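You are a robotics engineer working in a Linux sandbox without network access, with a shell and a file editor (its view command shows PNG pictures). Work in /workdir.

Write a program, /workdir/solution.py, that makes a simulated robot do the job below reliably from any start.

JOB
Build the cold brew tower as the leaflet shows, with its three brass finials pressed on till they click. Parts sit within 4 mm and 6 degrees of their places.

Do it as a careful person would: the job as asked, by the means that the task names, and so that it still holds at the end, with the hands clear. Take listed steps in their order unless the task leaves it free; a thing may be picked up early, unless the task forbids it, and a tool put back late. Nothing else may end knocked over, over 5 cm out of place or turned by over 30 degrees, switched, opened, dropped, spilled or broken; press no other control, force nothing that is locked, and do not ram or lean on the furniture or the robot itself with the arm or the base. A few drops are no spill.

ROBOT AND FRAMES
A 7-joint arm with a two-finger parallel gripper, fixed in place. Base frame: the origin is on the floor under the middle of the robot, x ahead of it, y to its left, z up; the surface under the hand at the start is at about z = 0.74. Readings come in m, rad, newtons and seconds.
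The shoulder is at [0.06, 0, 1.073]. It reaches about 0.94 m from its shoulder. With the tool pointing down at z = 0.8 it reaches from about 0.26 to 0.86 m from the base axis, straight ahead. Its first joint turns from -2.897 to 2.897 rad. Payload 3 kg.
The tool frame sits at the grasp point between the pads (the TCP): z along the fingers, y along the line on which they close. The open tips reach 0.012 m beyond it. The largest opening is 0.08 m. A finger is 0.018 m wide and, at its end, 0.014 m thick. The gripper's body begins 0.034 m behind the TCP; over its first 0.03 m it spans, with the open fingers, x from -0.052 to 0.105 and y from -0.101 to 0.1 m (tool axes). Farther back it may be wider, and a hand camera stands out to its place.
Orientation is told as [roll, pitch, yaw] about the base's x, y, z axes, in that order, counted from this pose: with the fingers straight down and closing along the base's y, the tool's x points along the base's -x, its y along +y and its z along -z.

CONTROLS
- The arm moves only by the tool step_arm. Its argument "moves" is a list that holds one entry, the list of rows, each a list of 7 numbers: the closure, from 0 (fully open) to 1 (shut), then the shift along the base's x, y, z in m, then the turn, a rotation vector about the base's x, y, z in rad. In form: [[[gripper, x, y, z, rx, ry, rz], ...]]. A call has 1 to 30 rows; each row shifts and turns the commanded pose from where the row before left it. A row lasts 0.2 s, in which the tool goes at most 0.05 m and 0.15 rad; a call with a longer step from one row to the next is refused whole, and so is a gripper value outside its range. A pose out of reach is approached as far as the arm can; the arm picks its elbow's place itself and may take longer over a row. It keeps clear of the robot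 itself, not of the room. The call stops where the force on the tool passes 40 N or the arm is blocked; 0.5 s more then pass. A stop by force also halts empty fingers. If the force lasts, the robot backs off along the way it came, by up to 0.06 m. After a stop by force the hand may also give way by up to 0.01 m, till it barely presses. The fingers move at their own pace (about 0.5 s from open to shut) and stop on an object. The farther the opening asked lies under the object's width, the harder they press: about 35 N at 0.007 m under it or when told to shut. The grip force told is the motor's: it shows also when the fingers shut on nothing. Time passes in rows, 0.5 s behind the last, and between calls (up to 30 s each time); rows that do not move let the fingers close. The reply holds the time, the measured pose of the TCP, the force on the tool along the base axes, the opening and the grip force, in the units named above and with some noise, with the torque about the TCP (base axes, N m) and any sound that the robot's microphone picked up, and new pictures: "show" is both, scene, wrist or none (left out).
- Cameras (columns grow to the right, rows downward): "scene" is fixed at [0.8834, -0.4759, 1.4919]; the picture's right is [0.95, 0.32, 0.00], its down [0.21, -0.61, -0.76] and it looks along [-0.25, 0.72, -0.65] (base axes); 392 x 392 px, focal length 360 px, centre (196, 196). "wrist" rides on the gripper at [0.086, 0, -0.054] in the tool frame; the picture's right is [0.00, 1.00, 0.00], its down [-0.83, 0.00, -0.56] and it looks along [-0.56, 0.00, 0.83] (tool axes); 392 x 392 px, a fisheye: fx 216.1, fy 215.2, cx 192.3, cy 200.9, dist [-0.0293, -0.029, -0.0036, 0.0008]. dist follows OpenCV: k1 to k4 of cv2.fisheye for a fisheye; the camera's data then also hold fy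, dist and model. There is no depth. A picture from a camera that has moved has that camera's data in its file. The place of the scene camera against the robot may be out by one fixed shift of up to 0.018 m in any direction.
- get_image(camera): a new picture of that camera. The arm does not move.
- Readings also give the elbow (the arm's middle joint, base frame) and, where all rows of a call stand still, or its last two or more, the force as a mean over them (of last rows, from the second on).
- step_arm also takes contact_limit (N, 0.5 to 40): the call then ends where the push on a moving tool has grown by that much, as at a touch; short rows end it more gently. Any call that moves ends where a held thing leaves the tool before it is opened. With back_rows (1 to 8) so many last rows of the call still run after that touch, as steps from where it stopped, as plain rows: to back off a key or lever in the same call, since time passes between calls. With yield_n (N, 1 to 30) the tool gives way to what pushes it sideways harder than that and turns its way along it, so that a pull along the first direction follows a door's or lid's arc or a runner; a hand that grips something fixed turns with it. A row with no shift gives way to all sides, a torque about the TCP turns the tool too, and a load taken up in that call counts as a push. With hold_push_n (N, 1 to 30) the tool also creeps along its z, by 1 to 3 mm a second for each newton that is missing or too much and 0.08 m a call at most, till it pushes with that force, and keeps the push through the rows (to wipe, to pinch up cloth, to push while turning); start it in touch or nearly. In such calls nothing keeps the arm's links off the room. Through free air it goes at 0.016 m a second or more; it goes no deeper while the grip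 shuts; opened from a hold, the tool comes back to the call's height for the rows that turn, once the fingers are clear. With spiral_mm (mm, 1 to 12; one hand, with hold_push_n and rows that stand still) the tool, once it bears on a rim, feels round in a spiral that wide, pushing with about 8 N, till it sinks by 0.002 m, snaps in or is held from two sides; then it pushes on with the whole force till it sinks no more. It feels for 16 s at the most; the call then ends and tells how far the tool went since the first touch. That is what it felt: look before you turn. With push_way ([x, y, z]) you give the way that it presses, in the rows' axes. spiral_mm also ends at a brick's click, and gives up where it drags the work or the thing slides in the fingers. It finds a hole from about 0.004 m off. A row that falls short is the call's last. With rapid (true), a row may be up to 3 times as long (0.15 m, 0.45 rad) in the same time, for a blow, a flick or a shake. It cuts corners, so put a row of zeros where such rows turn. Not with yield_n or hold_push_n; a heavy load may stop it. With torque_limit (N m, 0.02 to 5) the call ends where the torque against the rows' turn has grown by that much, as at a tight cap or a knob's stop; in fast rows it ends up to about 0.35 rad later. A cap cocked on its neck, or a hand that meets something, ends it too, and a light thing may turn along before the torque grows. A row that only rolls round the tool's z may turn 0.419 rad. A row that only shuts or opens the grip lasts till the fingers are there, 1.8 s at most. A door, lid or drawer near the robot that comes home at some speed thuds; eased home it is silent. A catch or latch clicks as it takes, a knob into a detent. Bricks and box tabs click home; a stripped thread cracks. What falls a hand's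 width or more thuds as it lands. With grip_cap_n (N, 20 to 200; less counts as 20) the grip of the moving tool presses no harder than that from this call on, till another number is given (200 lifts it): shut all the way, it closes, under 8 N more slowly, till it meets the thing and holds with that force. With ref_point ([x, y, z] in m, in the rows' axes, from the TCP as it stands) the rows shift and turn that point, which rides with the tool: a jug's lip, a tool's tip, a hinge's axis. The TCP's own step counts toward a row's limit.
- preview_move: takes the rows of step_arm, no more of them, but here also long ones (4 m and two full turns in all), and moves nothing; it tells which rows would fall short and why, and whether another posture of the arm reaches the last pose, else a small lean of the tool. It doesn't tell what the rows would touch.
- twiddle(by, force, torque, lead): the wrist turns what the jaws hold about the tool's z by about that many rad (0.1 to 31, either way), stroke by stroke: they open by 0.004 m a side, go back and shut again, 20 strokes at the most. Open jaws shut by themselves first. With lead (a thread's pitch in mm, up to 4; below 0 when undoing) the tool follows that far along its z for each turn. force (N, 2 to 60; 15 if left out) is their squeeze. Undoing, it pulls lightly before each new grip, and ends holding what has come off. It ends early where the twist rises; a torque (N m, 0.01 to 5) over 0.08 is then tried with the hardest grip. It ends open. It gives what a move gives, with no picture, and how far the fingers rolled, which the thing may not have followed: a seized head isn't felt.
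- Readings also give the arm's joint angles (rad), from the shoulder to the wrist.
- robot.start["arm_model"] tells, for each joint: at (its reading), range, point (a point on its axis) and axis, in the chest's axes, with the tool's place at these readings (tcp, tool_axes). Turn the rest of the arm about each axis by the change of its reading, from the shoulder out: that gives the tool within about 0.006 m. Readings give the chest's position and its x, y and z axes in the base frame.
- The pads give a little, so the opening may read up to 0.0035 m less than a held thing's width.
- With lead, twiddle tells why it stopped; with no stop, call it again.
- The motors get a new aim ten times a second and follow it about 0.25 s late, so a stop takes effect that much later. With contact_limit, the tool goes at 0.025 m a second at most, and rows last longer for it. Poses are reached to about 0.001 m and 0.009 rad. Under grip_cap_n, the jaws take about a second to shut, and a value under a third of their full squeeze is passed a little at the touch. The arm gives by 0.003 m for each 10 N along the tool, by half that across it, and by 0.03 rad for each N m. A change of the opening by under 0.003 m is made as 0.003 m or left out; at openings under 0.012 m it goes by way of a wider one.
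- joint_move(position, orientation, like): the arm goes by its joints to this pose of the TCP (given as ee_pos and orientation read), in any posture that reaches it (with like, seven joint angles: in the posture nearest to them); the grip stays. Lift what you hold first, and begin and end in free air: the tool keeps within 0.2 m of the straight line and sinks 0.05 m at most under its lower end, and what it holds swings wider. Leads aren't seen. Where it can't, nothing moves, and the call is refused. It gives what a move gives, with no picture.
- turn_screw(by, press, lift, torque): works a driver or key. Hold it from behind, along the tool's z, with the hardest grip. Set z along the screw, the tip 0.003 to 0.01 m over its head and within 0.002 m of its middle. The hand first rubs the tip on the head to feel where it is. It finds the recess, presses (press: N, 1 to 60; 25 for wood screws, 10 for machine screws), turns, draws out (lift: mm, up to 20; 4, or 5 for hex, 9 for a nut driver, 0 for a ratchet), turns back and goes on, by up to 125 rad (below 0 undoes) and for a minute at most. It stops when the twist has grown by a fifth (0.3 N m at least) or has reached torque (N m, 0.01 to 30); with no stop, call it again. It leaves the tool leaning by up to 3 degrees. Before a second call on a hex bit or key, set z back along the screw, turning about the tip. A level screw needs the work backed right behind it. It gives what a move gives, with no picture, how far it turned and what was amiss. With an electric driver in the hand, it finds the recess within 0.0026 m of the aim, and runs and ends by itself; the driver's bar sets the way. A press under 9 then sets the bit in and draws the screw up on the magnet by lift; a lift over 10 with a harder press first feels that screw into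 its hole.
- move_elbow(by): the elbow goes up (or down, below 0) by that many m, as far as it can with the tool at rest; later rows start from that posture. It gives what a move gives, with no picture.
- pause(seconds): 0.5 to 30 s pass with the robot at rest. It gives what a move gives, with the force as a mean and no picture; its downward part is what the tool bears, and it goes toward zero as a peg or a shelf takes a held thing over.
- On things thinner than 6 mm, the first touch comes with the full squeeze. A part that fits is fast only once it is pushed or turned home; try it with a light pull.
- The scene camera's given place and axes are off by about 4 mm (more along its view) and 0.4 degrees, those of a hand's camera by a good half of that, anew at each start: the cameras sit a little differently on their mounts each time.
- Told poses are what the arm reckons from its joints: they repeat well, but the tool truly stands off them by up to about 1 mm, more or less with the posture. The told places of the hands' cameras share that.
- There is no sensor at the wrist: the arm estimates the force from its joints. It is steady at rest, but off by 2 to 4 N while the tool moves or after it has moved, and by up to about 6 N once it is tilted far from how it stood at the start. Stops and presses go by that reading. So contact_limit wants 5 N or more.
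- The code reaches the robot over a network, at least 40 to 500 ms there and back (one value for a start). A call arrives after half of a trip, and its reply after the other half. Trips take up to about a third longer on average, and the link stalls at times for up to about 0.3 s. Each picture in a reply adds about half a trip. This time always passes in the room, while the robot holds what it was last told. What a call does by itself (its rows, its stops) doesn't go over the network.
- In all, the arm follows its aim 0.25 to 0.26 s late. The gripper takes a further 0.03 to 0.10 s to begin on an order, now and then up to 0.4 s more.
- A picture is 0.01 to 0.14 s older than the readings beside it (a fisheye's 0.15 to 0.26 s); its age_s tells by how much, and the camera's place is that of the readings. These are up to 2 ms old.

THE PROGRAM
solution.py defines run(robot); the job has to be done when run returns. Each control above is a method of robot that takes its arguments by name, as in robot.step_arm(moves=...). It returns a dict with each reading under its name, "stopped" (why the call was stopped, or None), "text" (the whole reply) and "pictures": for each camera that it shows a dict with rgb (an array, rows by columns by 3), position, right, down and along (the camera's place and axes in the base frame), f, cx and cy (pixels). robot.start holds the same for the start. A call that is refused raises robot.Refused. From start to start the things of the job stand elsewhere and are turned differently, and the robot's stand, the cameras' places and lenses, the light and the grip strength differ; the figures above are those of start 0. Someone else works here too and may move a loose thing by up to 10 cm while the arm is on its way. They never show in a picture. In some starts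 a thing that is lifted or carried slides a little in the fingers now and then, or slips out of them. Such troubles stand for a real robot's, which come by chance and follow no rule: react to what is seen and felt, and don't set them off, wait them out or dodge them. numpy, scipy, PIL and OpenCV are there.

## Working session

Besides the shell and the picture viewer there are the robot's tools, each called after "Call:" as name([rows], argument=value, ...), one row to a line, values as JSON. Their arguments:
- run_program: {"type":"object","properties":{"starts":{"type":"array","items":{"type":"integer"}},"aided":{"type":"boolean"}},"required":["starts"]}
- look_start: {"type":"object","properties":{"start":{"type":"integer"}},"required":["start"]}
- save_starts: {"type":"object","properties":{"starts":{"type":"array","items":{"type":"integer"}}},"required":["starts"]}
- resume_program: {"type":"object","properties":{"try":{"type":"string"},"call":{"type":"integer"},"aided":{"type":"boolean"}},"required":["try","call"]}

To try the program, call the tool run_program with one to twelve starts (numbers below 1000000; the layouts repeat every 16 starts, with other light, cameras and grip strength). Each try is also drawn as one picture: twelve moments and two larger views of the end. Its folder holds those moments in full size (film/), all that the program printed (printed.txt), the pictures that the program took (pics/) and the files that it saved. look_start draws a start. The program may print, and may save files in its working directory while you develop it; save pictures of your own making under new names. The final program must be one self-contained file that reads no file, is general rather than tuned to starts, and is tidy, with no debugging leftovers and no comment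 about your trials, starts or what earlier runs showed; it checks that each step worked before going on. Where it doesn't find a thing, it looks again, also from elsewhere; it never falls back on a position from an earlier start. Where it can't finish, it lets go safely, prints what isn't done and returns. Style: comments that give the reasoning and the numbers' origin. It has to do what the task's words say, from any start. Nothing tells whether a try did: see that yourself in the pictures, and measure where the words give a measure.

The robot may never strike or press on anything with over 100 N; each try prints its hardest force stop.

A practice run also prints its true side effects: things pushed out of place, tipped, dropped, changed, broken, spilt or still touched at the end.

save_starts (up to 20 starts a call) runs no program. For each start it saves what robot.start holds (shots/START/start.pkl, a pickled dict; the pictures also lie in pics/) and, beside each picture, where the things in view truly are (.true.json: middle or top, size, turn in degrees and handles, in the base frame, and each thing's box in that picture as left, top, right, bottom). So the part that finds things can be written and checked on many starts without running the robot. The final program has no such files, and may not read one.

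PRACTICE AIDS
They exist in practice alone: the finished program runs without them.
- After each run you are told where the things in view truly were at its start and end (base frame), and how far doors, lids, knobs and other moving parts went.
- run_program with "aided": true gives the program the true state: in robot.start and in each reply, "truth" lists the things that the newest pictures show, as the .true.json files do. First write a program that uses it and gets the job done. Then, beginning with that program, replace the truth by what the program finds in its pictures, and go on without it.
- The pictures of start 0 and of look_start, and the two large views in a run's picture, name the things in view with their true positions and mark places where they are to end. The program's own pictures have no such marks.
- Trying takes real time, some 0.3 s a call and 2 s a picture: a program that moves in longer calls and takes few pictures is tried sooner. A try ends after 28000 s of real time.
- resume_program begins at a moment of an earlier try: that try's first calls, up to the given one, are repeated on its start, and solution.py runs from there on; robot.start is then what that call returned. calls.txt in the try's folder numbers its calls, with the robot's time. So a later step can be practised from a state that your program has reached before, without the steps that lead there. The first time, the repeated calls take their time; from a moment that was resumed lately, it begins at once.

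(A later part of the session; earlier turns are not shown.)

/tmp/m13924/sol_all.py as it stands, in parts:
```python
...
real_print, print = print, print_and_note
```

```bash
cd /workdir && awk '/=== walnut post 3/,/=== grounds/' runs/044_start225/notes.txt | cut -c1-220 | head -100; ls runs/044_start225; sed -n 170,443p src/h_job.py
```

```text
  363 === walnut post 3 (call 128)
  363 plan walnut post r 0.73 twist 0.00 pitch 0.00 lower 0.00
  370   locate walnut post   sup 0.67 d [-0.2 -1.8 -0.1] [0. 0. 0.]
  370   locate water glass   sup 0.57 d [-0.2  0.1  0.3] [0. 0. 0.]
  372   locate walnut post   sup 0.69 d [ 0.2  0.2 -0.1] [0. 0. 0.]
  372   locate water glass   sup 0.57 d [-0.1  0.2  0.3] [0. 0. 0.]
  378 gripped walnut post 0.0177 42.7 servo 0.6
  378   ref    walnut post   sup 0.85 d [ 0.2 -0.7  0.6] [0. 1. 0.]
  397   hand   walnut post   sup 0.00 d [ -0.1  -0.7 -37. ] [-0.  0. -0.] pts [-2, -2, 7, -9]
  397 SLID walnut post hand [-0.083 -0.879 36.968] [-2, -2, 7, -9]
  397   hover  base          sup 0.79 d [ 0.  -0.1  0.1] [ 0.  0. -0.]
  407 miss [-0.068  0.461 19.032] servo 1.8 1.5 0.5 0.5 1.1 1.3
  411 down stopped in row 15: [0.514 0.541 0.33 ] [1.2, 0.5, -0.2]
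  412   hand   walnut post   sup 0.00 d [ 0.  -0.1 -0. ] [0. 0. 0.] pts [-1, 10, 8, 3]
  418   placed walnut post   sup 0.48 d [-0.5 -0.2 -0.1] [ 0. -0.  0.]
  418   free   walnut post   sup 0.45 d [ 0.1  0.1 -0.3] [ 2. -4.  0.]
  418 === coaster (call 153)
  418 plan coaster r 0.38 twist -1.21 pitch 0.00 lower 0.00
  426   locate coaster       sup 0.74 d [ 0.5 -1.2 -0.3] [0. 0. 0.]
  429   locate coaster       sup 0.57 d [-0.2  0.1  0.1] [0. 0. 0.]
  433 gripped coaster 0.057 43.4 servo 0.6
  433   ref    coaster       sup 0.50 d [-0.   0.5  0.1] [-0.  0.  0.]
  451   hand   coaster       sup 0.00 d [-0.  -0.2 -0. ] [0. 0. 0.] pts [85, 85, 77, 84]
  451   hover  base          sup 0.79 d [ 0.2  0.1 -0.2] [ 0.  0. -0.]
  453 miss [-0.488 -0.169 98.993] servo 0.5
  458 down  [-0.382 -0.27  15.993] [0.8, -0.5, -0.6]
  459   hand   coaster       sup 0.00 d [-0.  -0.2 -0. ] [0. 0. 0.] pts [93, 93, 86, 90]
  459   hover  base          sup 0.84 d [0.3 0.2 0.3] [ 0.  0. -0.]
  461 miss [ 0.265 -0.199  5.79 ] servo 0.3
  463 down stopped in row 7:  [-0.233  0.383 -0.007] [1.3, -1.4, 1.0]
  464   hand   coaster       sup 0.00 d [-0.3 -0.1 -0.6] [ -0. -19.   0.] pts [43, 60, 48, 63]
  464 SLID coaster hand [ 0.341 -0.102  0.594] [43, 60, 48, 63]
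  472   placed coaster       sup 0.87 d [-1.3 -0.   0.1] [-0. -0. -0.]
  472   free   coaster       sup 0.87 d [-0.9 -0.1 -0.4] [ -4. -15.  -0.]
  472 === carafe (call 174)
  472 plan carafe r 0.43 twist 0.00 pitch 0.00 lower 0.00
  478   locate carafe        sup 0.53 d [-0.3 -0.1 -0.7] [0. 0. 0.]
  478   locate shelf         sup 0.87 d [-1.8 -0.1  0.2] [ 0.  0. 20.]
  478   locate grounds glass sup 0.63 d [ 1.   0.4 -0.1] [0. 0. 0.]
  478   locate finial        sup 0.79 d [ 1.1  0.2 -0. ] [0. 0. 0.]
  482   locate carafe        sup 0.77 d [-0.3  0.5  0.7] [0. 0. 0.]
  482   locate shelf         sup 0.85 d [-1.5  0.2  0.4] [ 0.  0. 21.]
  482   locate grounds glass sup 0.67 d [1.2 0.1 0.1] [0. 0. 0.]
  482   locate finial        sup 0.88 d [ 0.9 -0.  -0.1] [0. 0. 0.]
  487 gripped carafe 0.0496 43.0 servo 0.6
  487   ref    carafe        sup 0.71 d [-0.4 -0.8  0.8] [-0. -0. -0.]
  500   hand   carafe        sup 0.00 d [-0.  -0.2  0. ] [0. 0. 0.] pts [68, 68, 65, 61]
  500   hover  coaster       sup 0.82 d [-0.   0.1 -0.2] [0. 0. 0.]
  504 miss [ 0.191 -0.001 59.311] servo 1.0 0.2
  507 down  [ 0.291  0.499 16.111] [0.7, 0.3, 0.4]
  508   hand   carafe        sup 0.00 d [ 0.   0.1 -0. ] [0. 0. 0.] pts [69, 69, 66, 63]
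  508   hover  coaster       sup 0.62 d [-0.1  0.1 -0. ] [0. 0. 0.]
  512 miss [-0.186 -0.077  6.111] servo 0.5 0.2
  514 down stopped in row 8:  [ 0.114 -0.377  0.111] [2.1, -2.1, 1.1]
  515   hand   carafe        sup 0.00 d [-0.  0. -0.] [0. 0. 0.] pts [69, 69, 66, 60]
  522   placed carafe        sup 0.78 d [-0.8  0.   0.6] [-0. -0.  0.]
  522   free   carafe        sup 0.78 d [-0.9 -0.   0.7] [-1.  0. -0.]
  522 === white lid (call 195)
  522 plan white lid r 0.69 twist 0.00 pitch 0.00 lower 0.00
  532   locate white lid     sup 0.98 d [-0.7  0.1 -0.3] [0. 0. 0.]
  532   locate blue lid      sup 0.69 d [0.2 0.3 0. ] [0. 0. 0.]
  535   locate white lid     sup 0.87 d [ 0.  -0.1  0.1] [0. 0. 0.]
  535   locate blue lid      sup 0.74 d [1.2 0.7 0.1] [0. 0. 0.]
  539 gripped white lid 0.049 42.7 servo 0.9
  539   ref    white lid     sup 0.80 d [-0.2 -0.5  0.2] [ 0. -3.  0.]
  556   hand   white lid     sup 0.00 d [-0.   0.1  0. ] [0. 0. 0.] pts [63, 63, 59, 58]
  556   hover  carafe        sup 0.71 d [ 0.2 -0.1  0.6] [0. 0. 0.]
  560 miss [ 0.466  0.173 20.9  ] servo 0.9 0.5
  562 down  [ 0.259  0.275 14.1  ] [0.9, -0.8, 0.4]
  563   hand   white lid     sup 0.00 d [ 0.  -0.5 -0. ] [0. 0. 0.] pts [63, 63, 59, 58]
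  563   hover  carafe        sup 0.72 d [-0.3 -0.3  1. ] [0. 0. 0.]
  567 miss [-0.072 -0.114  8.999] servo 1.3 0.4 0.1
  570 down stopped in row 10: [ 0.028  0.186 -0.101] [0.8, -1.5, 0.2]
  571   hand   white lid     sup 0.00 d [-0.  -0.1 -0. ] [0. 0. 0.] pts [69, 69, 65, 62]
  576   placed white lid     sup 0.90 d [-1.   0.1 -0.1] [ 0. -0.  0.]
  576   free   white lid     sup 0.91 d [-0.7  0.1 -0.4] [  1. -10.  -0.]
  576 === lower shelf (call 219)
  576 plan shelf r 0.42 twist 0.20 pitch 0.00 lower 0.00
  582   locate shelf         sup 0.89 d [-1.8 -0.1  0.7] [ 0.  0. 19.]
  585   locate shelf         sup 0.88 d [ 0.3 -0.1  0.3] [ 0.  0. -2.]
  589 gripped shelf 0.0291 42.9 servo 0.6
  589   ref    shelf         sup 0.82 d [-0.   0.2  0.6] [-0. -1.  0.]
  601   hand   shelf         sup 0.00 d [ 0.   0.1 -0. ] [0. 0. 0.] pts [121, 121, 118, 113]
  601   hover  walnut post   sup 0.60 d [-0.2 -0.2  0. ] [0. 0. 0.]
  601   hover  walnut post   sup 0.66 d [-0.2  0.3  0. ] [0. 0. 0.]
  603 miss [-0.138 -0.142 28.699] servo 0.2
  608 down stopped in row 20: [0.262 0.658 0.099] [1.5, -0.8, 1.3]
  609   hand   shelf         sup 0.00 d [-0.   0.2 -0. ] [0. 0. 0.] pts [106, 106, 103, 98]
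  614   placed shelf         sup 0.84 d [ 0.4 -0.2  0.3] [ 1. -0. -5.]
  614   free   shelf         sup 0.85 d [ 0.3 -0.2  0.3] [ 7. -1. -3.]
  614 === grounds glass (call 235)
calls.txt
film
film.png
log.pkl
notes.txt
pics
printed.txt
solution.py
states.pkl
        return self.held_part().at[2] - step.seat(self.tower).at[2]

    def check_seat(self, step, view):
        """Measure what the part is to sit on.  False if the tower has been moved."""
        seen = []
        for name in (step.guide,) if step.guide else step.hosts:
            host = self.tower[name]
            others = self.besides(host)
            if in_sight(view, host, others) > 0.1:
                spread = (0.002, 0.002, 0.0007, 0, 0, 0.02 * (host.kind in PERIODS))
                search = [(0, span(0.003, 0.001)), (1, span(0.003, 0.001))]
                found, support = measure([view], host, others, spread, search)
                DEV.fit("hover", view, host, found, support, others, turn(self.arm.pose.yaw))  #dev
                seen.append(support)
                if support >= SEEN:
                    carry_along(self.tower.values() if step.guide else [host], replace(host), found)
        return max(seen, default=1) > SEEN / 2

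    def rod_top(self, step, view):
        """Where the rod ends that the lid has to be threaded on; it may lean."""
        rod = self.tower[step.threads]
        found, support = measure([view], rod, self.besides(rod), (0.0005, 0.0005, 0.0007, 0.03, 0.03, 0),
                                 [(3, span(0.05, 0.01)), (4, span(0.05, 0.01))])
        DEV.fit("rod", view, rod, found, support, self.besides(rod), turn(self.arm.pose.yaw))  #dev
        return (found if support >= SEEN else rod).point([0, 0, rod.shape.height])

    def push(self, force):
        self.attempt([], rest=8, hold_push_n=force, push_way=[0, 0, -1])

    def descend(self, step, gate, end):
        """Down from over the gate until something is touched; slowly through the
        gate itself, so that a landing on a rim stays light."""
        lined_up, height = self.arm.pose, self.over_seat(step)
        heights = [*np.arange(height - 0.0012, max(gate - 0.004, end), -0.0012), end]
        return self.attempt([lined_up.moved((z - height) * UP) for z in heights], step=0.002 if end < 0 else 0.005,
                            contact_limit=TOUCH)

    def pass_gate(self, step, yaw, number):
        """From over one gate, down to over the next one or onto the seat."""
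        gate, last = step.gates[number], number + 1 == len(step.gates)
        # Depths are felt to about 0.6 mm; a finial rests 1.5 mm high, on its catch.
        seated = np.clip(0.6 * gate, 0.0024, 0.003) + 0.0015 * (step.kind == "finial")
        for tries, peck in enumerate([np.zeros(3)] * 2 + SWINGS * (self.held.shape.tips > 0.055) + PECKS):
            if step.place and tries == 2:    # it is down, and hangs lower in the fingers than was seen
                seated = gate - 0.004 if gate else slide_of(self.held)
            view = self.look()
            self.check_hand(view)
            if not self.check_seat(step, view):
                self.missing.append((self.tower["base"], []))
                raise Trouble(f"the place for the {step.kind} is not as it was")
            # The last move aims 6 mm too deep, so that it ends on the seat by touch,
            # and deeper by any slide, in case that was seen wrongly.
            end = (-0.006 - np.linalg.norm(self.last_seen.at - self.first_seen.at) if last
                   else min(step.gates[number + 1] + HOVER, gate - 0.004))
            goal = self.rod_top(step, view) if step.threads and number == 0 else step.seat(self.tower).at
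            shift = (goal - step.seat(self.tower).at) * [1, 1, 0] + peck @ turn(yaw).T
            why = self.attempt([self.pose_for(step, yaw, gate + 0.003).moved(shift)], step=0.003, contact_limit=TOUCH)
            if why is None:
                if gate:
                    self.servo(self.held.at, step.seat(self.tower).at + shift, 0.00035 if last else 0.0007)
                DEV.note("miss", (self.held_part().at - step.seat(self.tower).at - shift) * 1e3)  #dev
                why = self.descend(step, gate, end)
            DEV.note("down", (why or "")[:18], (self.held_part().at - step.seat(self.tower).at) * 1e3, self.arm.reply["ft_force"])  #dev
            if why is None and not last:
                return
            if last and seated < self.over_seat(step) < gate + (0.002 if step.kind in CHAMFERED else -0.003):
                self.push(10)
                DEV.note("  !! pushed", (self.held_part().at - step.seat(self.tower).at) * 1e3, self.arm.reply["ft_force"])  #dev
            self.check_hand(self.look())
            if last and self.over_seat(step) < seated and (why or self.over_seat(step) > end + 0.002):
                return
            DEV.note("  !! peck", step.name, self.over_seat(step) * 1e3)  #dev
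            self.rise(self.pose_for(step, yaw, gate + HOVER))
        raise Trouble(f"the {step.kind} does not come to rest in its place")

    def carry(self, goal):
        """Take the held part to a pose, low and over the bare table as far as may be."""
        start, balls, cylinders = self.arm.pose, self.balls(), cylinders_of(self.parts)
        low = max(start.tcp[2], passing_height(start, balls), passing_height(goal, balls))
        if self.haunts[0].racked and apart(start.tcp, goal.tcp) > 0.11:
            # A post leaves the rack on the robot's side, through a gap in the other row.
            rack = loose("rack", self.parts)[0]
            across = rack.axes[:, 1] * np.sign(rack.axes[:, 1] @ (SHOULDER - rack.at))
            way = (0.085 - (self.held_part().at - rack.at) @ across) * across
            if all(self.room.clearance(start.at_height(low).moved(share * way), balls, cylinders) > TIGHT
                   for share in np.linspace(0, 1, 12)):
                self.follow([start.at_height(low)] * 2 + [start := start.at_height(low).moved(way)], step=0.02)
        if pose := self.room.stopover(start.at_height(low), goal, self.held, balls, cylinders):
            self.travel(pose)
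        self.travel(goal)

    def put(self, step):
        """Set the held part on its seat, let go and look at it."""
        _, pose = self.planner.seat_pose(self.grip, step, step.seat(self.tower), cylinders_of(self.parts),
                                         self.arm.pose.twist if step.place else 0.0)
        if pose is None:
            raise Trouble(f"no room for the hand at the {step.kind}'s place")
        # The part may have slid down on the way, so the last stretch is guarded.
        hover, slide = self.pose_for(step, pose.yaw, step.gates[0] + HOVER), slide_of(self.held)
        DEV.drop(self, step)  #dev
        self.carry(hover.moved(slide * UP).within_reach())
        self.way_out = hover.tcp[2] + slide
        self.feel(hover)
        for number in range(len(step.gates)):
            self.pass_gate(step, pose.yaw, number)
        part = step.seat(self.tower)
        part = replace(part, at=np.r_[self.held_part().at[:2], part.at[2]])
        clear = self.arm.pose.moved(max(lift_for(part) + 0.013, step.caged * (step.gates[0] + HOVER)) * UP)
        self.held, self.way_out = None, clear.tcp[2]
        self.parts.append(part)
        self.arm.jaws(self.grip.opening)
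        self.rise(clear)
        self.way_out = None
        self.check_placed(part, self.look())
        return part

    def press_home(self, finial, clicks):
        """Press on the dome with the shut fingertips until there is one more than so
        many clicks; in a grip it would slide first.  True if that was heard."""
        over = Pose(finial.at + (finial.shape.height + TIPS + 0.003) * UP, self.arm.pose.yaw)
        self.arm.closure = 1.0
        self.travel(over.moved(0.01 * UP), rest=2)
        self.way_out = over.tcp[2] + 0.02
        self.go([over], step=0.005, contact_limit=TOUCH)
        self.servo(np.zeros(3), over.tcp, 0.001)
        for force in (15, 22, 30, 30):    # no harder than needed; push fits take up to 30 N
            if self.arm.clicks == clicks:
                self.push(force)
                DEV.note("pressed", force, (self.arm.tcp - over.tcp) * 1e3, self.arm.reply["ft_force"], self.arm.clicks)  #dev
        self.rise(over.at_height(self.way_out))
        return self.arm.clicks > clicks

    def check_placed(self, part, view):
        """The part must stand as it was let go; if not, it counts as loose again."""
        others, level, spin = self.besides(part), turn(self.arm.pose.yaw), 0.02 * (part.kind == "shelf")
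        seated, support = measure([view], part, others, (0.001, 0.001, 0.0007, 0.002, 0.002, spin),
                                  [(0, span(0.002, 0.001)), (1, span(0.002, 0.001))], level)
        DEV.fit("placed", view, part, seated, support, others, level)  #dev
        free, better = measure([view], part, others, (0.001, 0.001, 0.004, 0.08, 0.08, spin),
                               [(2, span(0.004, 0.001) + 0.003), (3, span(0.12, 0.03)), (4, span(0.12, 0.03))], level)
        DEV.fit("free", view, part, free, better, others, level)  #dev
        if better > support + 0.15 and (free.at[2] > part.at[2] + 0.002 or abs(free.lean - part.lean) > 0.05):
            part.at, part.axes, part.built = free.at, free.axes, False
            raise Trouble(f"the {part.kind} does not sit flat")
        if support < SEEN / 2:
            self.parts.remove(part)
            self.missing.append((replace(part, built=False, racked=False), [replace(part, built=False)]))
            raise Trouble(f"the {part.kind} is not where it was let go")
        part.at, part.axes = np.r_[seated.at[:2], part.at[2]], turn(seated.yaw, part.lean)

    # ---- the whole job ----

    def put_back(self):
        if self.held:
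            self.put(setting_down(self.haunts[0]))

    def shove(self, part, start, end):
        """Push a part along the table.  It may turn or roll on, so it is sought anew."""
        DEV.note("  !! shove", part.kind, part.middle, start.tcp, end.tcp, start.twist, start.pitch)  #dev
        self.arm.closure = 1.0
        self.travel(start.moved(SHOVE_RISE * UP), rest=2)
        self.way_out = start.tcp[2] + SHOVE_RISE
        self.go([start], step=0.005, contact_limit=TOUCH)
        self.attempt([end], step=0.005, contact_limit=TOUCH + 2)    # the part's own drag is under 2 N
        part.at = part.at + 0.8 * (self.arm.tcp - start.tcp) * [1, 1, 0]
        self.find_again(part)

    def make_room(self, step):
        """Move the loose parts that could not be taken at their turn; what cannot
        even be lifted is pushed, once its turn has come.  If that fails too, it may
        not lie where it seems to."""
        for _ in LOOSE_KINDS if self.changed else ():
            candidates = loose(step.kind, self.parts)
            if clearing := self.planner.clearing(self.parts, self.tower, self.parked):
                part, parking = clearing
                DEV.note("=== park", part.kind, parking.place.middle, parking.place.lean)  #dev
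                self.take([part], parking)
                part = self.put(parking)
                self.parked += [] if part.lying else [part]
            elif self.planner.plan(candidates, self.parts, step, step.seat(self.tower)):
                break
            elif shoves := [(part, *poses) for part in candidates
                            if not part.racked and (poses := self.planner.shoving(part, self.parts))]:
                self.shove(*shoves[0])
            else:
                for part in candidates:
                    if part.lying:
                        self.doubt(part)
                break
        self.changed = False

    def do(self, step):
        """One step of the leaflet, from whatever state an earlier trouble has left."""
        self.put_back()
        while self.missing:
            self.find_again(*self.missing[0])
            self.missing.pop(0)
        self.refuted = []
        if step.name not in self.tower:
            self.make_room(step)
            self.take(loose(step.kind, self.parts), step)
            self.clicks_before = self.arm.clicks
            self.tower[step.name] = self.put(step)
        if step.kind == "finial" and not self.press_home(self.tower[step.name], self.clicks_before):
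            self.undone.append(f"{step.name} did not click")

    def insist(self, name, action, *arguments):
        """Begin an action again after each trouble, eight times at the most."""
        for _ in range(8):
            try:
                return action(*arguments)
            except FAULTS as trouble:
                print(f"{name}: {trouble}")
                if not isinstance(trouble, Trouble): DEV.note("  !! FAULT", __import__("traceback").format_exc())  #dev
            if self.arm.crashes:
                raise Trouble("a glass has broken")
        raise Trouble(f"gave up on the {name}")

    def build(self):
        """The base is the leaflet's first step and is built on where it stands."""
        if not DEV.restore(self):  #dev
          self.insist("survey", self.survey); self.insist("calibration", self.refine_mount)  #dev
        #final self.insist("survey", self.survey)
        #final self.insist("calibration", self.refine_mount)
        self.planner = Planner(self.room, self.steps)
        for step in self.steps:
            if step.name in self.tower: continue  #dev
            if DEV.checkpoint(self, step.name): return  #dev
            self.insist(step.name, self.do, step)

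    def let_go(self):
        """Free the hand: put the part back, or else lower it until it touches."""
        try:
            self.put_back()
        except FAULTS:
            if self.held:
                self.feel(self.arm.pose.moved((TABLE - self.held_part().lowest - 0.005) * UP))
                self.held, self.way_out = None, self.arm.tcp[2] + 0.08
                self.arm.jaws(self.grip.opening)

    def stand_back(self):
        """Withdraw the hand, with a last look at the whole tower."""
        tower = as_one(list(self.tower.values()))
        pose = facing(tower.at - 0.12 * heading(polar(tower.at)[1]), 0.0)
        view = self.look(self.outlook(pose, tower.middle, tower.at[2] + tower.shape.height + 0.06))
        if self.locate(tower, view, without(self.parts, *self.tower.values()))[1] < SEEN:
            self.undone.append("the tower does not look as it was built")


def centred(held):
    """Once a part is free, the jaws centre it and square it to the pads."""
    axis = held.axes[:, 2] * [1, 0, 1]
    squared = Rotation.from_rotvec(np.cross(held.axes[:, 2], axis)).as_matrix() @ held.axes
    return replace(held, at=held.at * [1, 0, 1], axes=squared)


def run(robot):
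    """Build; however that ends, free the hand and withdraw it; then tell what is left."""
    robot = DEV.wrap(robot)  #dev
    builder = Builder(robot)
    for phase in (builder.build, builder.let_go, builder.stand_back):
        try:
            phase()
        except (*FAULTS, robot.Refused) as trouble:
            builder.undone.append(str(trouble))
        except Exception:  #dev
            DEV.save(builder); raise  #dev
        if builder.room is None:
            break
    left = [step.name for step in builder.steps if step.name not in builder.tower]
    if left:
        builder.undone.append("still to be placed: " + ", ".join(left))
    print("Not done: " + "; ".join(builder.undone) if builder.undone else "The tower is built.")
    DEV.save(builder)  #dev
```

```bash
cd /workdir && awk '/=== blue lid/,0' runs/044_start232/notes.txt | cut -c1-260 | awk 'NR>70' | grep -v "hover\|rod   \|hand  " | head -120
```

```text
PRINT blue lid: out of reach, approached as far as the arm can
 1680   !! None {'out of reach, approached as far as the arm can': 'row 2 (row 2: the arm is stretched; short by 0.007 m and 0.0 rad)'} [ 0.47  0.91 -0.06  0.45  0.04  2.16 -0.02]
PRINT blue lid: out of reach, approached as far as the arm can
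 1681   !! None {'out of reach, approached as far as the arm can': 'row 2 (row 2: the arm is stretched; short by 0.007 m and 0.0 rad)'} [ 0.47  0.87 -0.05  0.5   0.04  2.14 -0.02]
PRINT blue lid: out of reach, approached as far as the arm can
 1682   !! None {'out of reach, approached as far as the arm can': 'row 2 (row 2: the arm is stretched; short by 0.006 m and 0.0 rad)'} [ 0.46  0.83 -0.03  0.57  0.02  2.12 -0.01]
PRINT blue lid: out of reach, approached as far as the arm can
 1696   !! None {'out of reach, approached as far as the arm can': 'row 5 (row 5: the arm is stretched; short by 0.005 m and 0.0 rad)'} [ 0.09  1.45 -0.27  0.42  0.6   1.54  0.87]
 1699   !! None {'out of reach, approached as far as the arm can': 'row 2 (row 2: the arm is stretched; short by 0.003 m and 0.0 rad)'} [0.01 1.4  0.04 0.51 0.3  1.47 0.9 ]
 1699 down out of reach, appr [-9.798 -1.399 20.411] [-1.3, -1.6, -1.1]
 1700   !! peck blue lid, set aside 20.0134
 1703   !! None {'out of reach, approached as far as the arm can': 'row 2 (row 2: the arm is stretched; short by 0.005 m and 0.0 rad)'} [-0.04  1.38  0.2   0.57  0.13  1.43  0.92]
 1703 down out of reach, appr [-10.485  -0.071  17.909] [-0.8, -2.1, -1.7]
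 1704   !! peck blue lid, set aside 18.008
 1708   !! None {'out of reach, approached as far as the arm can': 'row 2 (row 2: the arm is stretched; short by 0.003 m and 0.0 rad)'} [-0.03  1.45  0.21  0.45  0.12  1.48  0.93]
 1708 down out of reach, appr [-10.34  -0.41  15.61] [-1.1, -1.3, -1.2]
 1714   placed blue lid      sup 0.66 d [-0.6 -3.6 -0.7] [0. 0. 0.]
 1714   free   blue lid      sup 0.60 d [ 0.4 -2.9 -2.9] [ 52. -35.   0.]
 1714 plan blue lid r 0.75 twist -0.35 pitch 0.17 lower 0.00
 1720   locate blue lid      sup 0.68 d [-0.3  0.7 -0.7] [0. 0. 0.]
 1722   locate blue lid      sup 0.73 d [-0.2 -0.1 -0.3] [0. 0. 0.]
 1726 gripped blue lid 0.0563 26.8 servo 0.8
 1726   ref    blue lid      sup 0.74 d [0.  0.  0.2] [ 0. -1.  0.]
 1736 elbow 0.035 0.0018 [ 0.012 -0.049 -0.019  0.017  0.01  -0.003  0.   ] [-0.269  0.089  0.001] None
 1745 miss [ 0.217  0.573 44.101] servo 0.7 0.6
 1748 down stopped in row 7:  [ 6.574  2.089 40.194] [-0.2, -1.3, 0.1]
 1749   !! peck blue lid 40.2948
 1754 miss [ 0.16  -0.004 43.811] servo 0.2
 1756 down stopped in row 7:  [ 7.416  2.773 40.108] [0.1, -1.2, 1.0]
 1758   !! peck blue lid 40.1081
 1764 miss [-0.274 -0.133 43.497] servo 0.9 0.3
 1767 down stopped in row 7:  [ 6.922  2.377 40.195] [1.1, -1.3, 0.5]
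 1768   !! peck blue lid 40.1939
 1773 miss [ 0.122 -0.384 44.211] servo 0.4
 1776 down stopped in row 7:  [ 5.499  2.814 40.203] [1.0, -2.6, 0.6]
 1777   !! peck blue lid 40.2033
 1784 miss [-0.3    0.088 44.506] servo 1.0 0.3
 1786 down stopped in row 8:  [ 7.114  3.14  40.206] [0.2, -1.7, 1.1]
 1787   !! peck blue lid 40.3033
 1794 miss [ 0.363  0.211 43.608] servo 0.9 0.4
 1797 down stopped in row 7:  [ 6.793  2.612 40.299] [-0.1, -2.6, 1.6]
 1798   !! peck blue lid 40.3979
 1803 miss [-0.392 -0.263 43.213] servo 0.5
 1806 down stopped in row 7:  [ 5.427  2.864 40.213] [0.7, -2.7, 0.6]
 1807   !! peck blue lid 40.5129
 1812 miss [-0.387 -0.305 43.695] servo 0.5
 1814 down stopped in row 7:  [ 6.949  2.75  39.989] [-0.1, -1.2, 1.6]
 1816   !! peck blue lid 39.991
 1822 miss [ 0.531  0.449 43.6  ] servo 0.8 0.7
 1825 down  [ 8.743  4.7   18.6  ] [-0.4, -1.5, -2.0]
 1832 miss [-0.018 -0.115  8.604] servo 0.4 0.4 0.1
 1835 down stopped in row 10: [ 0.022 -0.049  0.101] [-0.8, -3.2, -1.7]
 1842   placed blue lid      sup 0.76 d [ 1.   0.3 -0.4] [ 0. -0. -0.]
 1842   free   blue lid      sup 0.76 d [ 1.3  0.3 -0.8] [  5. -13.   0.]
 1846   locate base          sup 0.52 d [-0.3 -0.4  0.1] [ 0.  0. -1.]
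PRINT The tower is built.
```

```bash
cd /workdir && awk '/=== grounds/,/=== beech post 1/' runs/044_start225/notes.txt | cut -c1-220 | head -110; cat src/e_arm.py
```

```text
  614 === grounds glass (call 235)
  614 plan grounds glass r 0.48 twist 0.00 pitch 0.00 lower 0.00
  621   locate grounds glass sup 0.82 d [0.8 0.6 0.5] [0. 0. 0.]
  621   locate red lid       sup 0.81 d [ 1.9 -2.5 -0.3] [0. 0. 0.]
  625   locate grounds glass sup 0.74 d [-0.1 -0.   0.7] [0. 0. 0.]
  625   locate red lid       sup 0.78 d [ 2.6 -2.3 -0.4] [0. 0. 0.]
  631 gripped grounds glass 0.053 42.9 servo 1.1 0.4
  631   ref    grounds glass sup 0.78 d [-0.3 -0.7  1. ] [-0. -0.  0.]
  644   hand   grounds glass sup 0.00 d [ 0.  -0.7  0. ] [0. 0. 0.] pts [125, 125, 122, 117]
  644   hover  shelf         sup 0.51 d [-0.3 -0.6  0.6] [0. 0. 1.]
  650 miss [ 0.085 -0.182 22.   ] servo 0.6 0.5 0.2
  654 down stopped in row 17: [ 0.51  -0.198 -0.197] [0.7, -2.2, 2.1]
  655   hand   grounds glass sup 0.00 d [-0.   0.3 -0. ] [0. 0. 0.] pts [126, 126, 123, 117]
  661   placed grounds glass sup 0.75 d [-0.5 -0.3  0.5] [-0. -0.  0.]
  661   free   grounds glass sup 0.74 d [-0.6 -0.3  0.5] [-0.  0.  0.]
  661 === filter (call 255)
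  661 plan filter r 0.75 twist 0.00 pitch 0.00 lower 0.00
  668   locate filter        sup 0.72 d [-0.3  1.  -0.1] [0. 0. 0.]
  671   locate filter        sup 0.76 d [ 0.1  0.1 -0.2] [0. 0. 0.]
  676 gripped filter 0.0071 43.0 servo 0.6
  676   ref    filter        sup 0.79 d [ 0.1 -1.   0.2] [0. 0. 0.]
  678   !! DROP filter 2 [0.788 0.169 0.834] None 0.0
  683   !! the held thing left the tool {} [ 0.26  0.79 -0.04  1.27  0.03  1.09 -0.01]
PRINT filter: the filter slipped out of the fingers
  688   rated 42/0.57(0.788 0.169 0.780 y-0.00 l0.00) 41/0.56(0.788 0.169 0.780 y0.00 l0.00) 41/0.56(0.788 0.169 0.780 y-0.00 l0.00) 10/0.38(0.792 0.361 0.752 y-2.02 l1.76)
  688 again filter [0.788 0.169 0.78 ] lean 0.00 sup 0.57
  697   rated 96/0.60(0.787 0.169 0.780 y-0.00 l0.00) 95/0.60(0.787 0.169 0.780 y-0.00 l0.00) 10/0.00(0.788 0.169 0.780 y0.00 l0.00) -28/0.25(0.786 0.165 0.780 y-0.00 l0.00)
  697 again close filter [0.787 0.169 0.78 ] lean 0.00 yaw -0.00 sup 0.60 T filter [0.787, 0.17, 0.78] 0
  697   locate filter        sup 0.77 d [ 0.4 -0.1 -0.1] [0. 0. 0.]
  697   locate filter        sup 0.75 d [-0.1  0.1 -0.1] [0. 0. 0.]
  697 plan filter r 0.75 twist 0.00 pitch 0.00 lower 0.00
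  702   locate filter        sup 0.76 d [ 0.  -0.  -0.2] [0. 0. 0.]
  705   locate filter        sup 0.70 d [ 0.3  0.1 -0.2] [0. 0. 0.]
  711 gripped filter 0.0071 43.5 servo 1.1 0.3
  711   ref    filter        sup 0.79 d [ 0.3 -0.5 -0.2] [-0. -1. -0.]
  726   hand   filter        sup 0.00 d [-0.  -1.1 -0. ] [0. 0. 0.] pts [21, 21, 19, 13]
  726   hover  grounds glass sup 0.60 d [0.1 0.  0.1] [0. 0. 0.]
  729 miss [-0.446 -0.185 53.255] servo 1.2 0.5
  731 down  [-0.905 -0.219 28.855] [3.3, -0.7, 0.5]
  732   hand   filter        sup 0.00 d [0.  0.4 0. ] [0. 0. 0.] pts [19, 19, 16, 11]
  732   hover  grounds glass sup 0.68 d [-0.3  0.3  0.7] [0. 0. 0.]
  736 miss [-0.105  0.077 19.756] servo 0.9 0.1
  740 down stopped in row 15: [0.031 0.719 0.457] [1.3, -0.5, 1.4]
  741   hand   filter        sup 0.00 d [ 0.  -0.3 -0. ] [0. 0. 0.] pts [3, 3, 0, -5]
  747   placed filter        sup 0.52 d [-0.  -0.2 -0.2] [ 0. -0. -0.]
  747   free   filter        sup 0.54 d [ 0.1 -0.1 -1.9] [ 2. 18.  0.]
  747 === red lid (call 290)
  747 plan red lid r 0.62 twist 0.00 pitch 0.00 lower 0.00
  754   locate red lid       sup 0.89 d [ 1.  -1.8 -0.8] [0. 0. 0.]
  754   locate blue lid      sup 0.64 d [ 0.3 -0.4 -0.5] [0. 0. 0.]
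  758   locate red lid       sup 0.80 d [ 0.2 -0.  -0.2] [0. 0. 0.]
  762 gripped red lid 0.0524 42.9 servo 0.8
  762   ref    red lid       sup 0.72 d [-0.  -0.8  0.3] [-0. -3.  0.]
  777   hand   red lid       sup 0.00 d [ 0.1 -0.8 -2.9] [-0. -1.  0.] pts [19, 19, 59, 55]
  777 SLID red lid hand [-0.047 -0.8    2.872] [19, 19, 59, 55]
  777   hover  grounds glass sup 0.64 d [ 0.3 -0.2  0.4] [0. 0. 0.]
  777   rod    filter        sup 0.49 d [-0. -0. -0.] [ 1. -0.  0.]
  779 miss [ 0.376 -0.205 38.529] servo 0.4
  782 down  [ 0.395  0.114 18.029] [0.8, -0.3, 1.8]
  783   hand   red lid       sup 0.00 d [ 0.  -0.1  0. ] [0. 0. 0.] pts [12, 63, 60, 56]
  783   hover  grounds glass sup 0.61 d [-0.2  0.   0.4] [0. 0. 0.]
  785 miss [ 0.062 -0.093  9.63 ] servo 0.1
  788 down stopped in row 11: [ 0.702  0.631 -0.271] [1.1, -0.7, 1.5]
  789   hand   red lid       sup 0.00 d [-0.   0.1 -0. ] [0. 0. 0.] pts [3, 58, 55, 50]
  794   placed red lid       sup 0.86 d [-0.6 -0.3 -0.2] [-0. -0. -0.]
  794   free   red lid       sup 0.85 d [-0.4 -0.3 -0.4] [-0. -4.  0.]
  794 === beech post 1 (call 311)

# --------------------------------------------------------------------------
# The arm.
# --------------------------------------------------------------------------

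FULL_OPENING = 0.08
TOUCH = 6.0    # N; the force reading wanders by up to 4 N while the arm moves


class Arm:
    """Turns poses into rows.  Rows count from the commanded pose, so that is
    kept here; after a stop it is wherever the tool has come to rest."""

    def __init__(self, robot):
        self.robot = robot
        self.closure = float(np.clip(1 - robot.start["opening"] / FULL_OPENING, 0, 1))
        self.clicks = self.crashes = 0
        self.adopt(robot.start)

    def adopt(self, reply):
        self.reply = reply
        self.aim_tcp, self.aim_axes = self.tcp, self.axes

    @property
    def tcp(self):
        return np.array(self.reply["ee_pos"], float)

    @property
    def axes(self):
        return tool_axes(self.reply)

    @property
    def opening(self):
        return self.reply["opening"]

    @property
    def pose(self):
        """The commanded pose."""
        yaw, roll, pitch = Rotation.from_matrix(self.aim_axes @ FINGERS_DOWN).as_euler("ZXY")
        return Pose(self.aim_tcp, yaw, pitch, roll * (abs(roll) > 0.03))    # less is only the arm's give

    def rows_to(self, pose, step):
        """Equal rows of at most step and 0.12 rad (0.15 are allowed)."""
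        shift = pose.tcp - self.aim_tcp
        rotation = Rotation.from_matrix(pose.axes @ self.aim_axes.T).as_rotvec()
        count = int(np.ceil(max(np.linalg.norm(shift) / step, np.linalg.norm(rotation) / 0.12, 1)))
        self.aim_tcp, self.aim_axes = pose.tcp, pose.axes
        return [[self.closure, *shift / count, *rotation / count]] * count

    def move(self, poses=(), step=0.03, rest=0, show=None, **guard):
        """Go through the poses, then stand for rest rows.  Returns why the move
        was stopped, or None."""
        rows = [row for pose in poses for row in self.rows_to(pose, step)] + [[self.closure] + [0] * 6] * rest
        while rows:
            batch, rows = np.array(rows[:30], float).tolist(), rows[30:]
            extra = {"show": show} if show and not rows else {}
            try:
                self.reply = self.robot.step_arm(moves=[batch], **extra, **guard)
            except self.robot.Refused as refusal:
                self.adopt(self.reply)
                return f"refused: {refusal}"
            DEV.call(self, batch, guard)  #dev
            self.clicks += any(sound in str(self.reply.get("heard")) for sound in ("click", "snap"))
            self.crashes += "crash" in str(self.reply.get("heard"))
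            why = self.reply["stopped"] or next((key for key in self.reply if key.startswith("out of reach")), None)
            if why:
                self.adopt(self.reply)
                return why
        # Free poses are reached to 1 mm and 0.009 rad; more means that a push has shifted the count.
        if np.linalg.norm(self.tcp - self.aim_tcp) > 0.0013 or np.linalg.norm(self.axes - self.aim_axes) > 0.018:
            self.adopt(self.reply)
        return None

    def jaws(self, opening, **options):
        self.closure = float(np.clip(1 - opening / FULL_OPENING, 0, 1))
        return self.move(rest=3, **options)

    def straighten(self):
        """The elbow drifts aside as the hand goes round, which costs reach and
        swings the forearm.  Bring it back to its highest; the tool keeps its pose."""
        pose, angles = self.pose, np.array(self.reply["joint angles"])
        wrist, elbow = pose.links[:2]
        if np.linalg.norm(self.reply["elbow"] - elbow) < 0.025 or not pose.possible():
            return
        angles[[0, 2, 4, 5, 6]] = polar(wrist)[1], 0.0, *pose.wrist_angles
        before = np.linalg.norm(self.reply["elbow"] - elbow)  #dev
        orientation = Rotation.from_matrix(pose.axes @ FINGERS_DOWN).as_euler("xyz")
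        try:
            self.adopt(self.robot.joint_move(position=pose.tcp.tolist(), orientation=orientation.tolist(),
                                             like=angles.tolist()))
        except self.robot.Refused:
            self.adopt(self.robot.move_elbow(by=0.15))
            DEV.note("  !! joint_move refused")  #dev
        DEV.note("elbow", before, np.linalg.norm(self.reply["elbow"] - elbow), np.array(self.reply["joint angles"]) - angles, (self.tcp - pose.tcp) * 1e3, self.reply["stopped"])  #dev
```

```bash
cd /workdir && python3 - <<'E'
import pickle, numpy as np
for run,names in (("044_start225",("white","carafe","coaster","base")),("044_start232",("needle","water glass","blue")),("044_start230",("needle","water glass","blue"))):
    mount,log=pickle.load(open(f"runs/{run}/log.pkl","rb"))
    last={}
    print(run)
    for e in log:
        if e[0]=="truth":
            for t in e[2]:
                if any(n in t["name"] for n in names):
                    key=(tuple(t["centre"]),t.get("tilt"))
                    if last.get(t["name"])!=key and (t["centre"][2]>1.0 or run.endswith("225")):
                        print("  %5.0f"%e[1],t["name"],key)
                    last[t["name"]]=key
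E
```

```text
044_start225
      5 round tower base ((0.545, 0.288, 0.753), 0)
      5 cork coaster ((0.42, 0.11, 0.748), 0)
      5 straight glass carafe ((0.437, 0.204, 0.776), 0)
      5 white drip lid ((0.739, -0.136, 0.748), 0)
    433 cork coaster ((0.42, 0.111, 0.748), 0)
    435 cork coaster ((0.42, 0.111, 0.77), 0)
    441 cork coaster ((0.5, 0.121, 0.837), 0)
    446 cork coaster ((0.545, 0.286, 0.954), 0)
    448 cork coaster ((0.545, 0.286, 0.904), 0)
    450 cork coaster ((0.545, 0.286, 0.878), 0)
    453 cork coaster ((0.545, 0.286, 0.869), 0)
    458 cork coaster ((0.545, 0.286, 0.786), 0)
    461 cork coaster ((0.545, 0.286, 0.776), 0)
    463 cork coaster ((0.545, 0.287, 0.77), 0)
    487 straight glass carafe ((0.437, 0.203, 0.776), 0)
    490 straight glass carafe ((0.438, 0.203, 0.827), 0)
    495 straight glass carafe ((0.545, 0.286, 0.991), 0)
    497 straight glass carafe ((0.544, 0.285, 0.917), 0)
    499 straight glass carafe ((0.545, 0.286, 0.879), 0)
    500 straight glass carafe ((0.545, 0.286, 0.878), 0)
    502 straight glass carafe ((0.544, 0.285, 0.87), 0)
    504 straight glass carafe ((0.545, 0.286, 0.869), 0)
    507 straight glass carafe ((0.545, 0.286, 0.826), 0)
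    510 straight glass carafe ((0.545, 0.285, 0.816), 0)
    512 straight glass carafe ((0.544, 0.286, 0.816), 0)
    514 straight glass carafe ((0.545, 0.285, 0.81), 0)
    539 white drip lid ((0.739, -0.137, 0.748), 0)
    541 white drip lid ((0.739, -0.137, 0.769), 0)
    545 white drip lid ((0.616, 0.014, 0.839), 0)
    551 white drip lid ((0.545, 0.284, 0.953), 0)
    553 white drip lid ((0.546, 0.284, 0.903), 0)
    555 white drip lid ((0.545, 0.284, 0.878), 0)
    558 white drip lid ((0.546, 0.284, 0.869), 0)
    560 white drip lid ((0.545, 0.285, 0.869), 0)
    562 white drip lid ((0.545, 0.284, 0.862), 0)
    564 white drip lid ((0.546, 0.283, 0.858), 0)
    565 white drip lid ((0.544, 0.284, 0.858), 0)
    567 white drip lid ((0.545, 0.284, 0.857), 0)
    570 white drip lid ((0.545, 0.284, 0.848), 0)
    572 straight glass carafe ((0.545, 0.286, 0.81), 0)
   1332 round tower base ((0.546, 0.288, 0.753), 0)
044_start232
   1401 tall water glass ((0.656, 0.294, 1.122), 1)
   1403 tall water glass ((0.656, 0.294, 1.097), 1)
   1405 tall water glass ((0.656, 0.294, 1.058), 1)
   1406 tall water glass ((0.656, 0.294, 1.059), 1)
   1408 tall water glass ((0.656, 0.292, 1.05), 0)
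   1410 tall water glass ((0.657, 0.292, 1.05), 0)
   1414 tall water glass ((0.657, 0.292, 1.028), 0)
   1418 tall water glass ((0.657, 0.292, 1.027), 0)
   1557 tall water glass ((0.655, 0.291, 1.028), 0)
   1560 tall water glass ((0.656, 0.292, 1.027), 0)
044_start230
   1177 tall water glass ((0.508, 0.367, 1.123), 0)
   1178 tall water glass ((0.508, 0.367, 1.098), 0)
   1180 tall water glass ((0.509, 0.367, 1.059), 0)
   1181 tall water glass ((0.509, 0.367, 1.06), 0)
   1183 tall water glass ((0.509, 0.367, 1.051), 0)
   1187 tall water glass ((0.509, 0.366, 1.027), 0)
   1188 tall water glass ((0.509, 0.367, 1.027), 0)
   1190 tall water glass ((0.509, 0.366, 1.027), 0)
   1281 tall water glass ((0.508, 0.367, 1.028), 0)
   1282 tall water glass ((0.509, 0.367, 1.027), 0)
   1287 tall water glass ((0.508, 0.367, 1.028), 0)
   1288 tall water glass ((0.509, 0.367, 1.027), 0)
   1289 tall water glass ((0.508, 0.367, 1.028), 0)
   1294 tall water glass ((0.508, 0.367, 1.027), 0)
   1297 tall water glass ((0.507, 0.368, 1.028), 0)
   1300 tall water glass ((0.507, 0.369, 1.028), 0)
   1302 tall water glass ((0.495, 0.382, 1.03), 3)
   1305 tall water glass ((0.493, 0.383, 1.03), 2)
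   1307 tall water glass ((0.507, 0.368, 1.028), 0)
   1309 tall water glass ((0.507, 0.368, 1.027), 0)
   1320 tall water glass ((0.506, 0.369, 1.028), 0)
   1322 tall water glass ((0.496, 0.382, 1.03), 2)
   1323 tall water glass ((0.495, 0.382, 1.029), 2)
   1325 tall water glass ((0.507, 0.369, 1.028), 0)
   1332 tall water glass ((0.507, 0.369, 1.027), 0)
   1342 tall water glass ((0.507, 0.369, 1.028), 0)
   1344 tall water glass ((0.5, 0.375, 1.028), 0)
   1345 tall water glass ((0.499, 0.375, 1.028), 0)
   1347 tall water glass ((0.507, 0.369, 1.027), 0)
   1351 tall water glass ((0.507, 0.369, 1.028), 0)
   1352 tall water glass ((0.507, 0.369, 1.027), 0)
   1358 tall water glass ((0.506, 0.37, 1.028), 0)
   1359 tall water glass ((0.505, 0.371, 1.028), 0)
   1362 tall water glass ((0.493, 0.387, 1.03), 4)
   1364 tall water glass ((0.492, 0.387, 1.03), 3)
   1365 tall water glass ((0.491, 0.388, 1.03), 3)
   1367 tall water glass ((0.507, 0.369, 1.028), 0)
   1368 tall water glass ((0.507, 0.369, 1.027), 0)
   1372 tall water glass ((0.506, 0.369, 1.028), 0)
   1375 tall water glass ((0.494, 0.386, 1.03), 3)
   1377 tall water glass ((0.492, 0.388, 1.03), 4)
   1380 tall water glass ((0.507, 0.369, 1.028), 0)
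   1391 tall water glass ((0.502, 0.373, 1.028), 0)
   1392 tall water glass ((0.5, 0.374, 1.028), 0)
   1394 tall water glass ((0.507, 0.369, 1.028), 0)
   1400 tall water glass ((0.506, 0.37, 1.028), 0)
   1402 tall water glass ((0.494, 0.383, 1.03), 2)
   1403 tall water glass ((0.494, 0.384, 1.03), 3)
   1405 tall water glass ((0.509, 0.369, 1.028), 0)
   1418 tall water glass ((0.509, 0.37, 1.028), 0)
   1419 tall water glass ((0.508, 0.37, 1.028), 0)
   1421 tall water glass ((0.509, 0.37, 1.028), 0)
   1424 tall water glass ((0.509, 0.37, 1.027), 0)
   1431 tall water glass ((0.508, 0.37, 1.028), 0)
   1434 tall water glass ((0.496, 0.384, 1.03), 2)
   1434 tall water glass ((0.495, 0.384, 1.03), 2)
   1436 tall water glass ((0.508, 0.37, 1.028), 0)
   1441 tall water glass ((0.507, 0.37, 1.028), 0)
   1442 tall water glass ((0.508, 0.37, 1.028), 0)
   1459 tall water glass ((0.496, 0.386, 1.03), 3)
   1460 tall water glass ((0.495, 0.386, 1.03), 3)
   1461 tall water glass ((0.508, 0.37, 1.028), 0)
   1468 tall water glass ((0.507, 0.37, 1.028), 0)
   1471 tall water glass ((0.496, 0.382, 1.029), 2)
   1473 tall water glass ((0.508, 0.37, 1.028), 0)
   1478 tall water glass ((0.507, 0.37, 1.028), 0)
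   1480 tall water glass ((0.495, 0.387, 1.03), 3)
   1483 tall water glass ((0.508, 0.37, 1.028), 0)
   1572 tall water glass ((0.508, 0.37, 1.027), 0)
```

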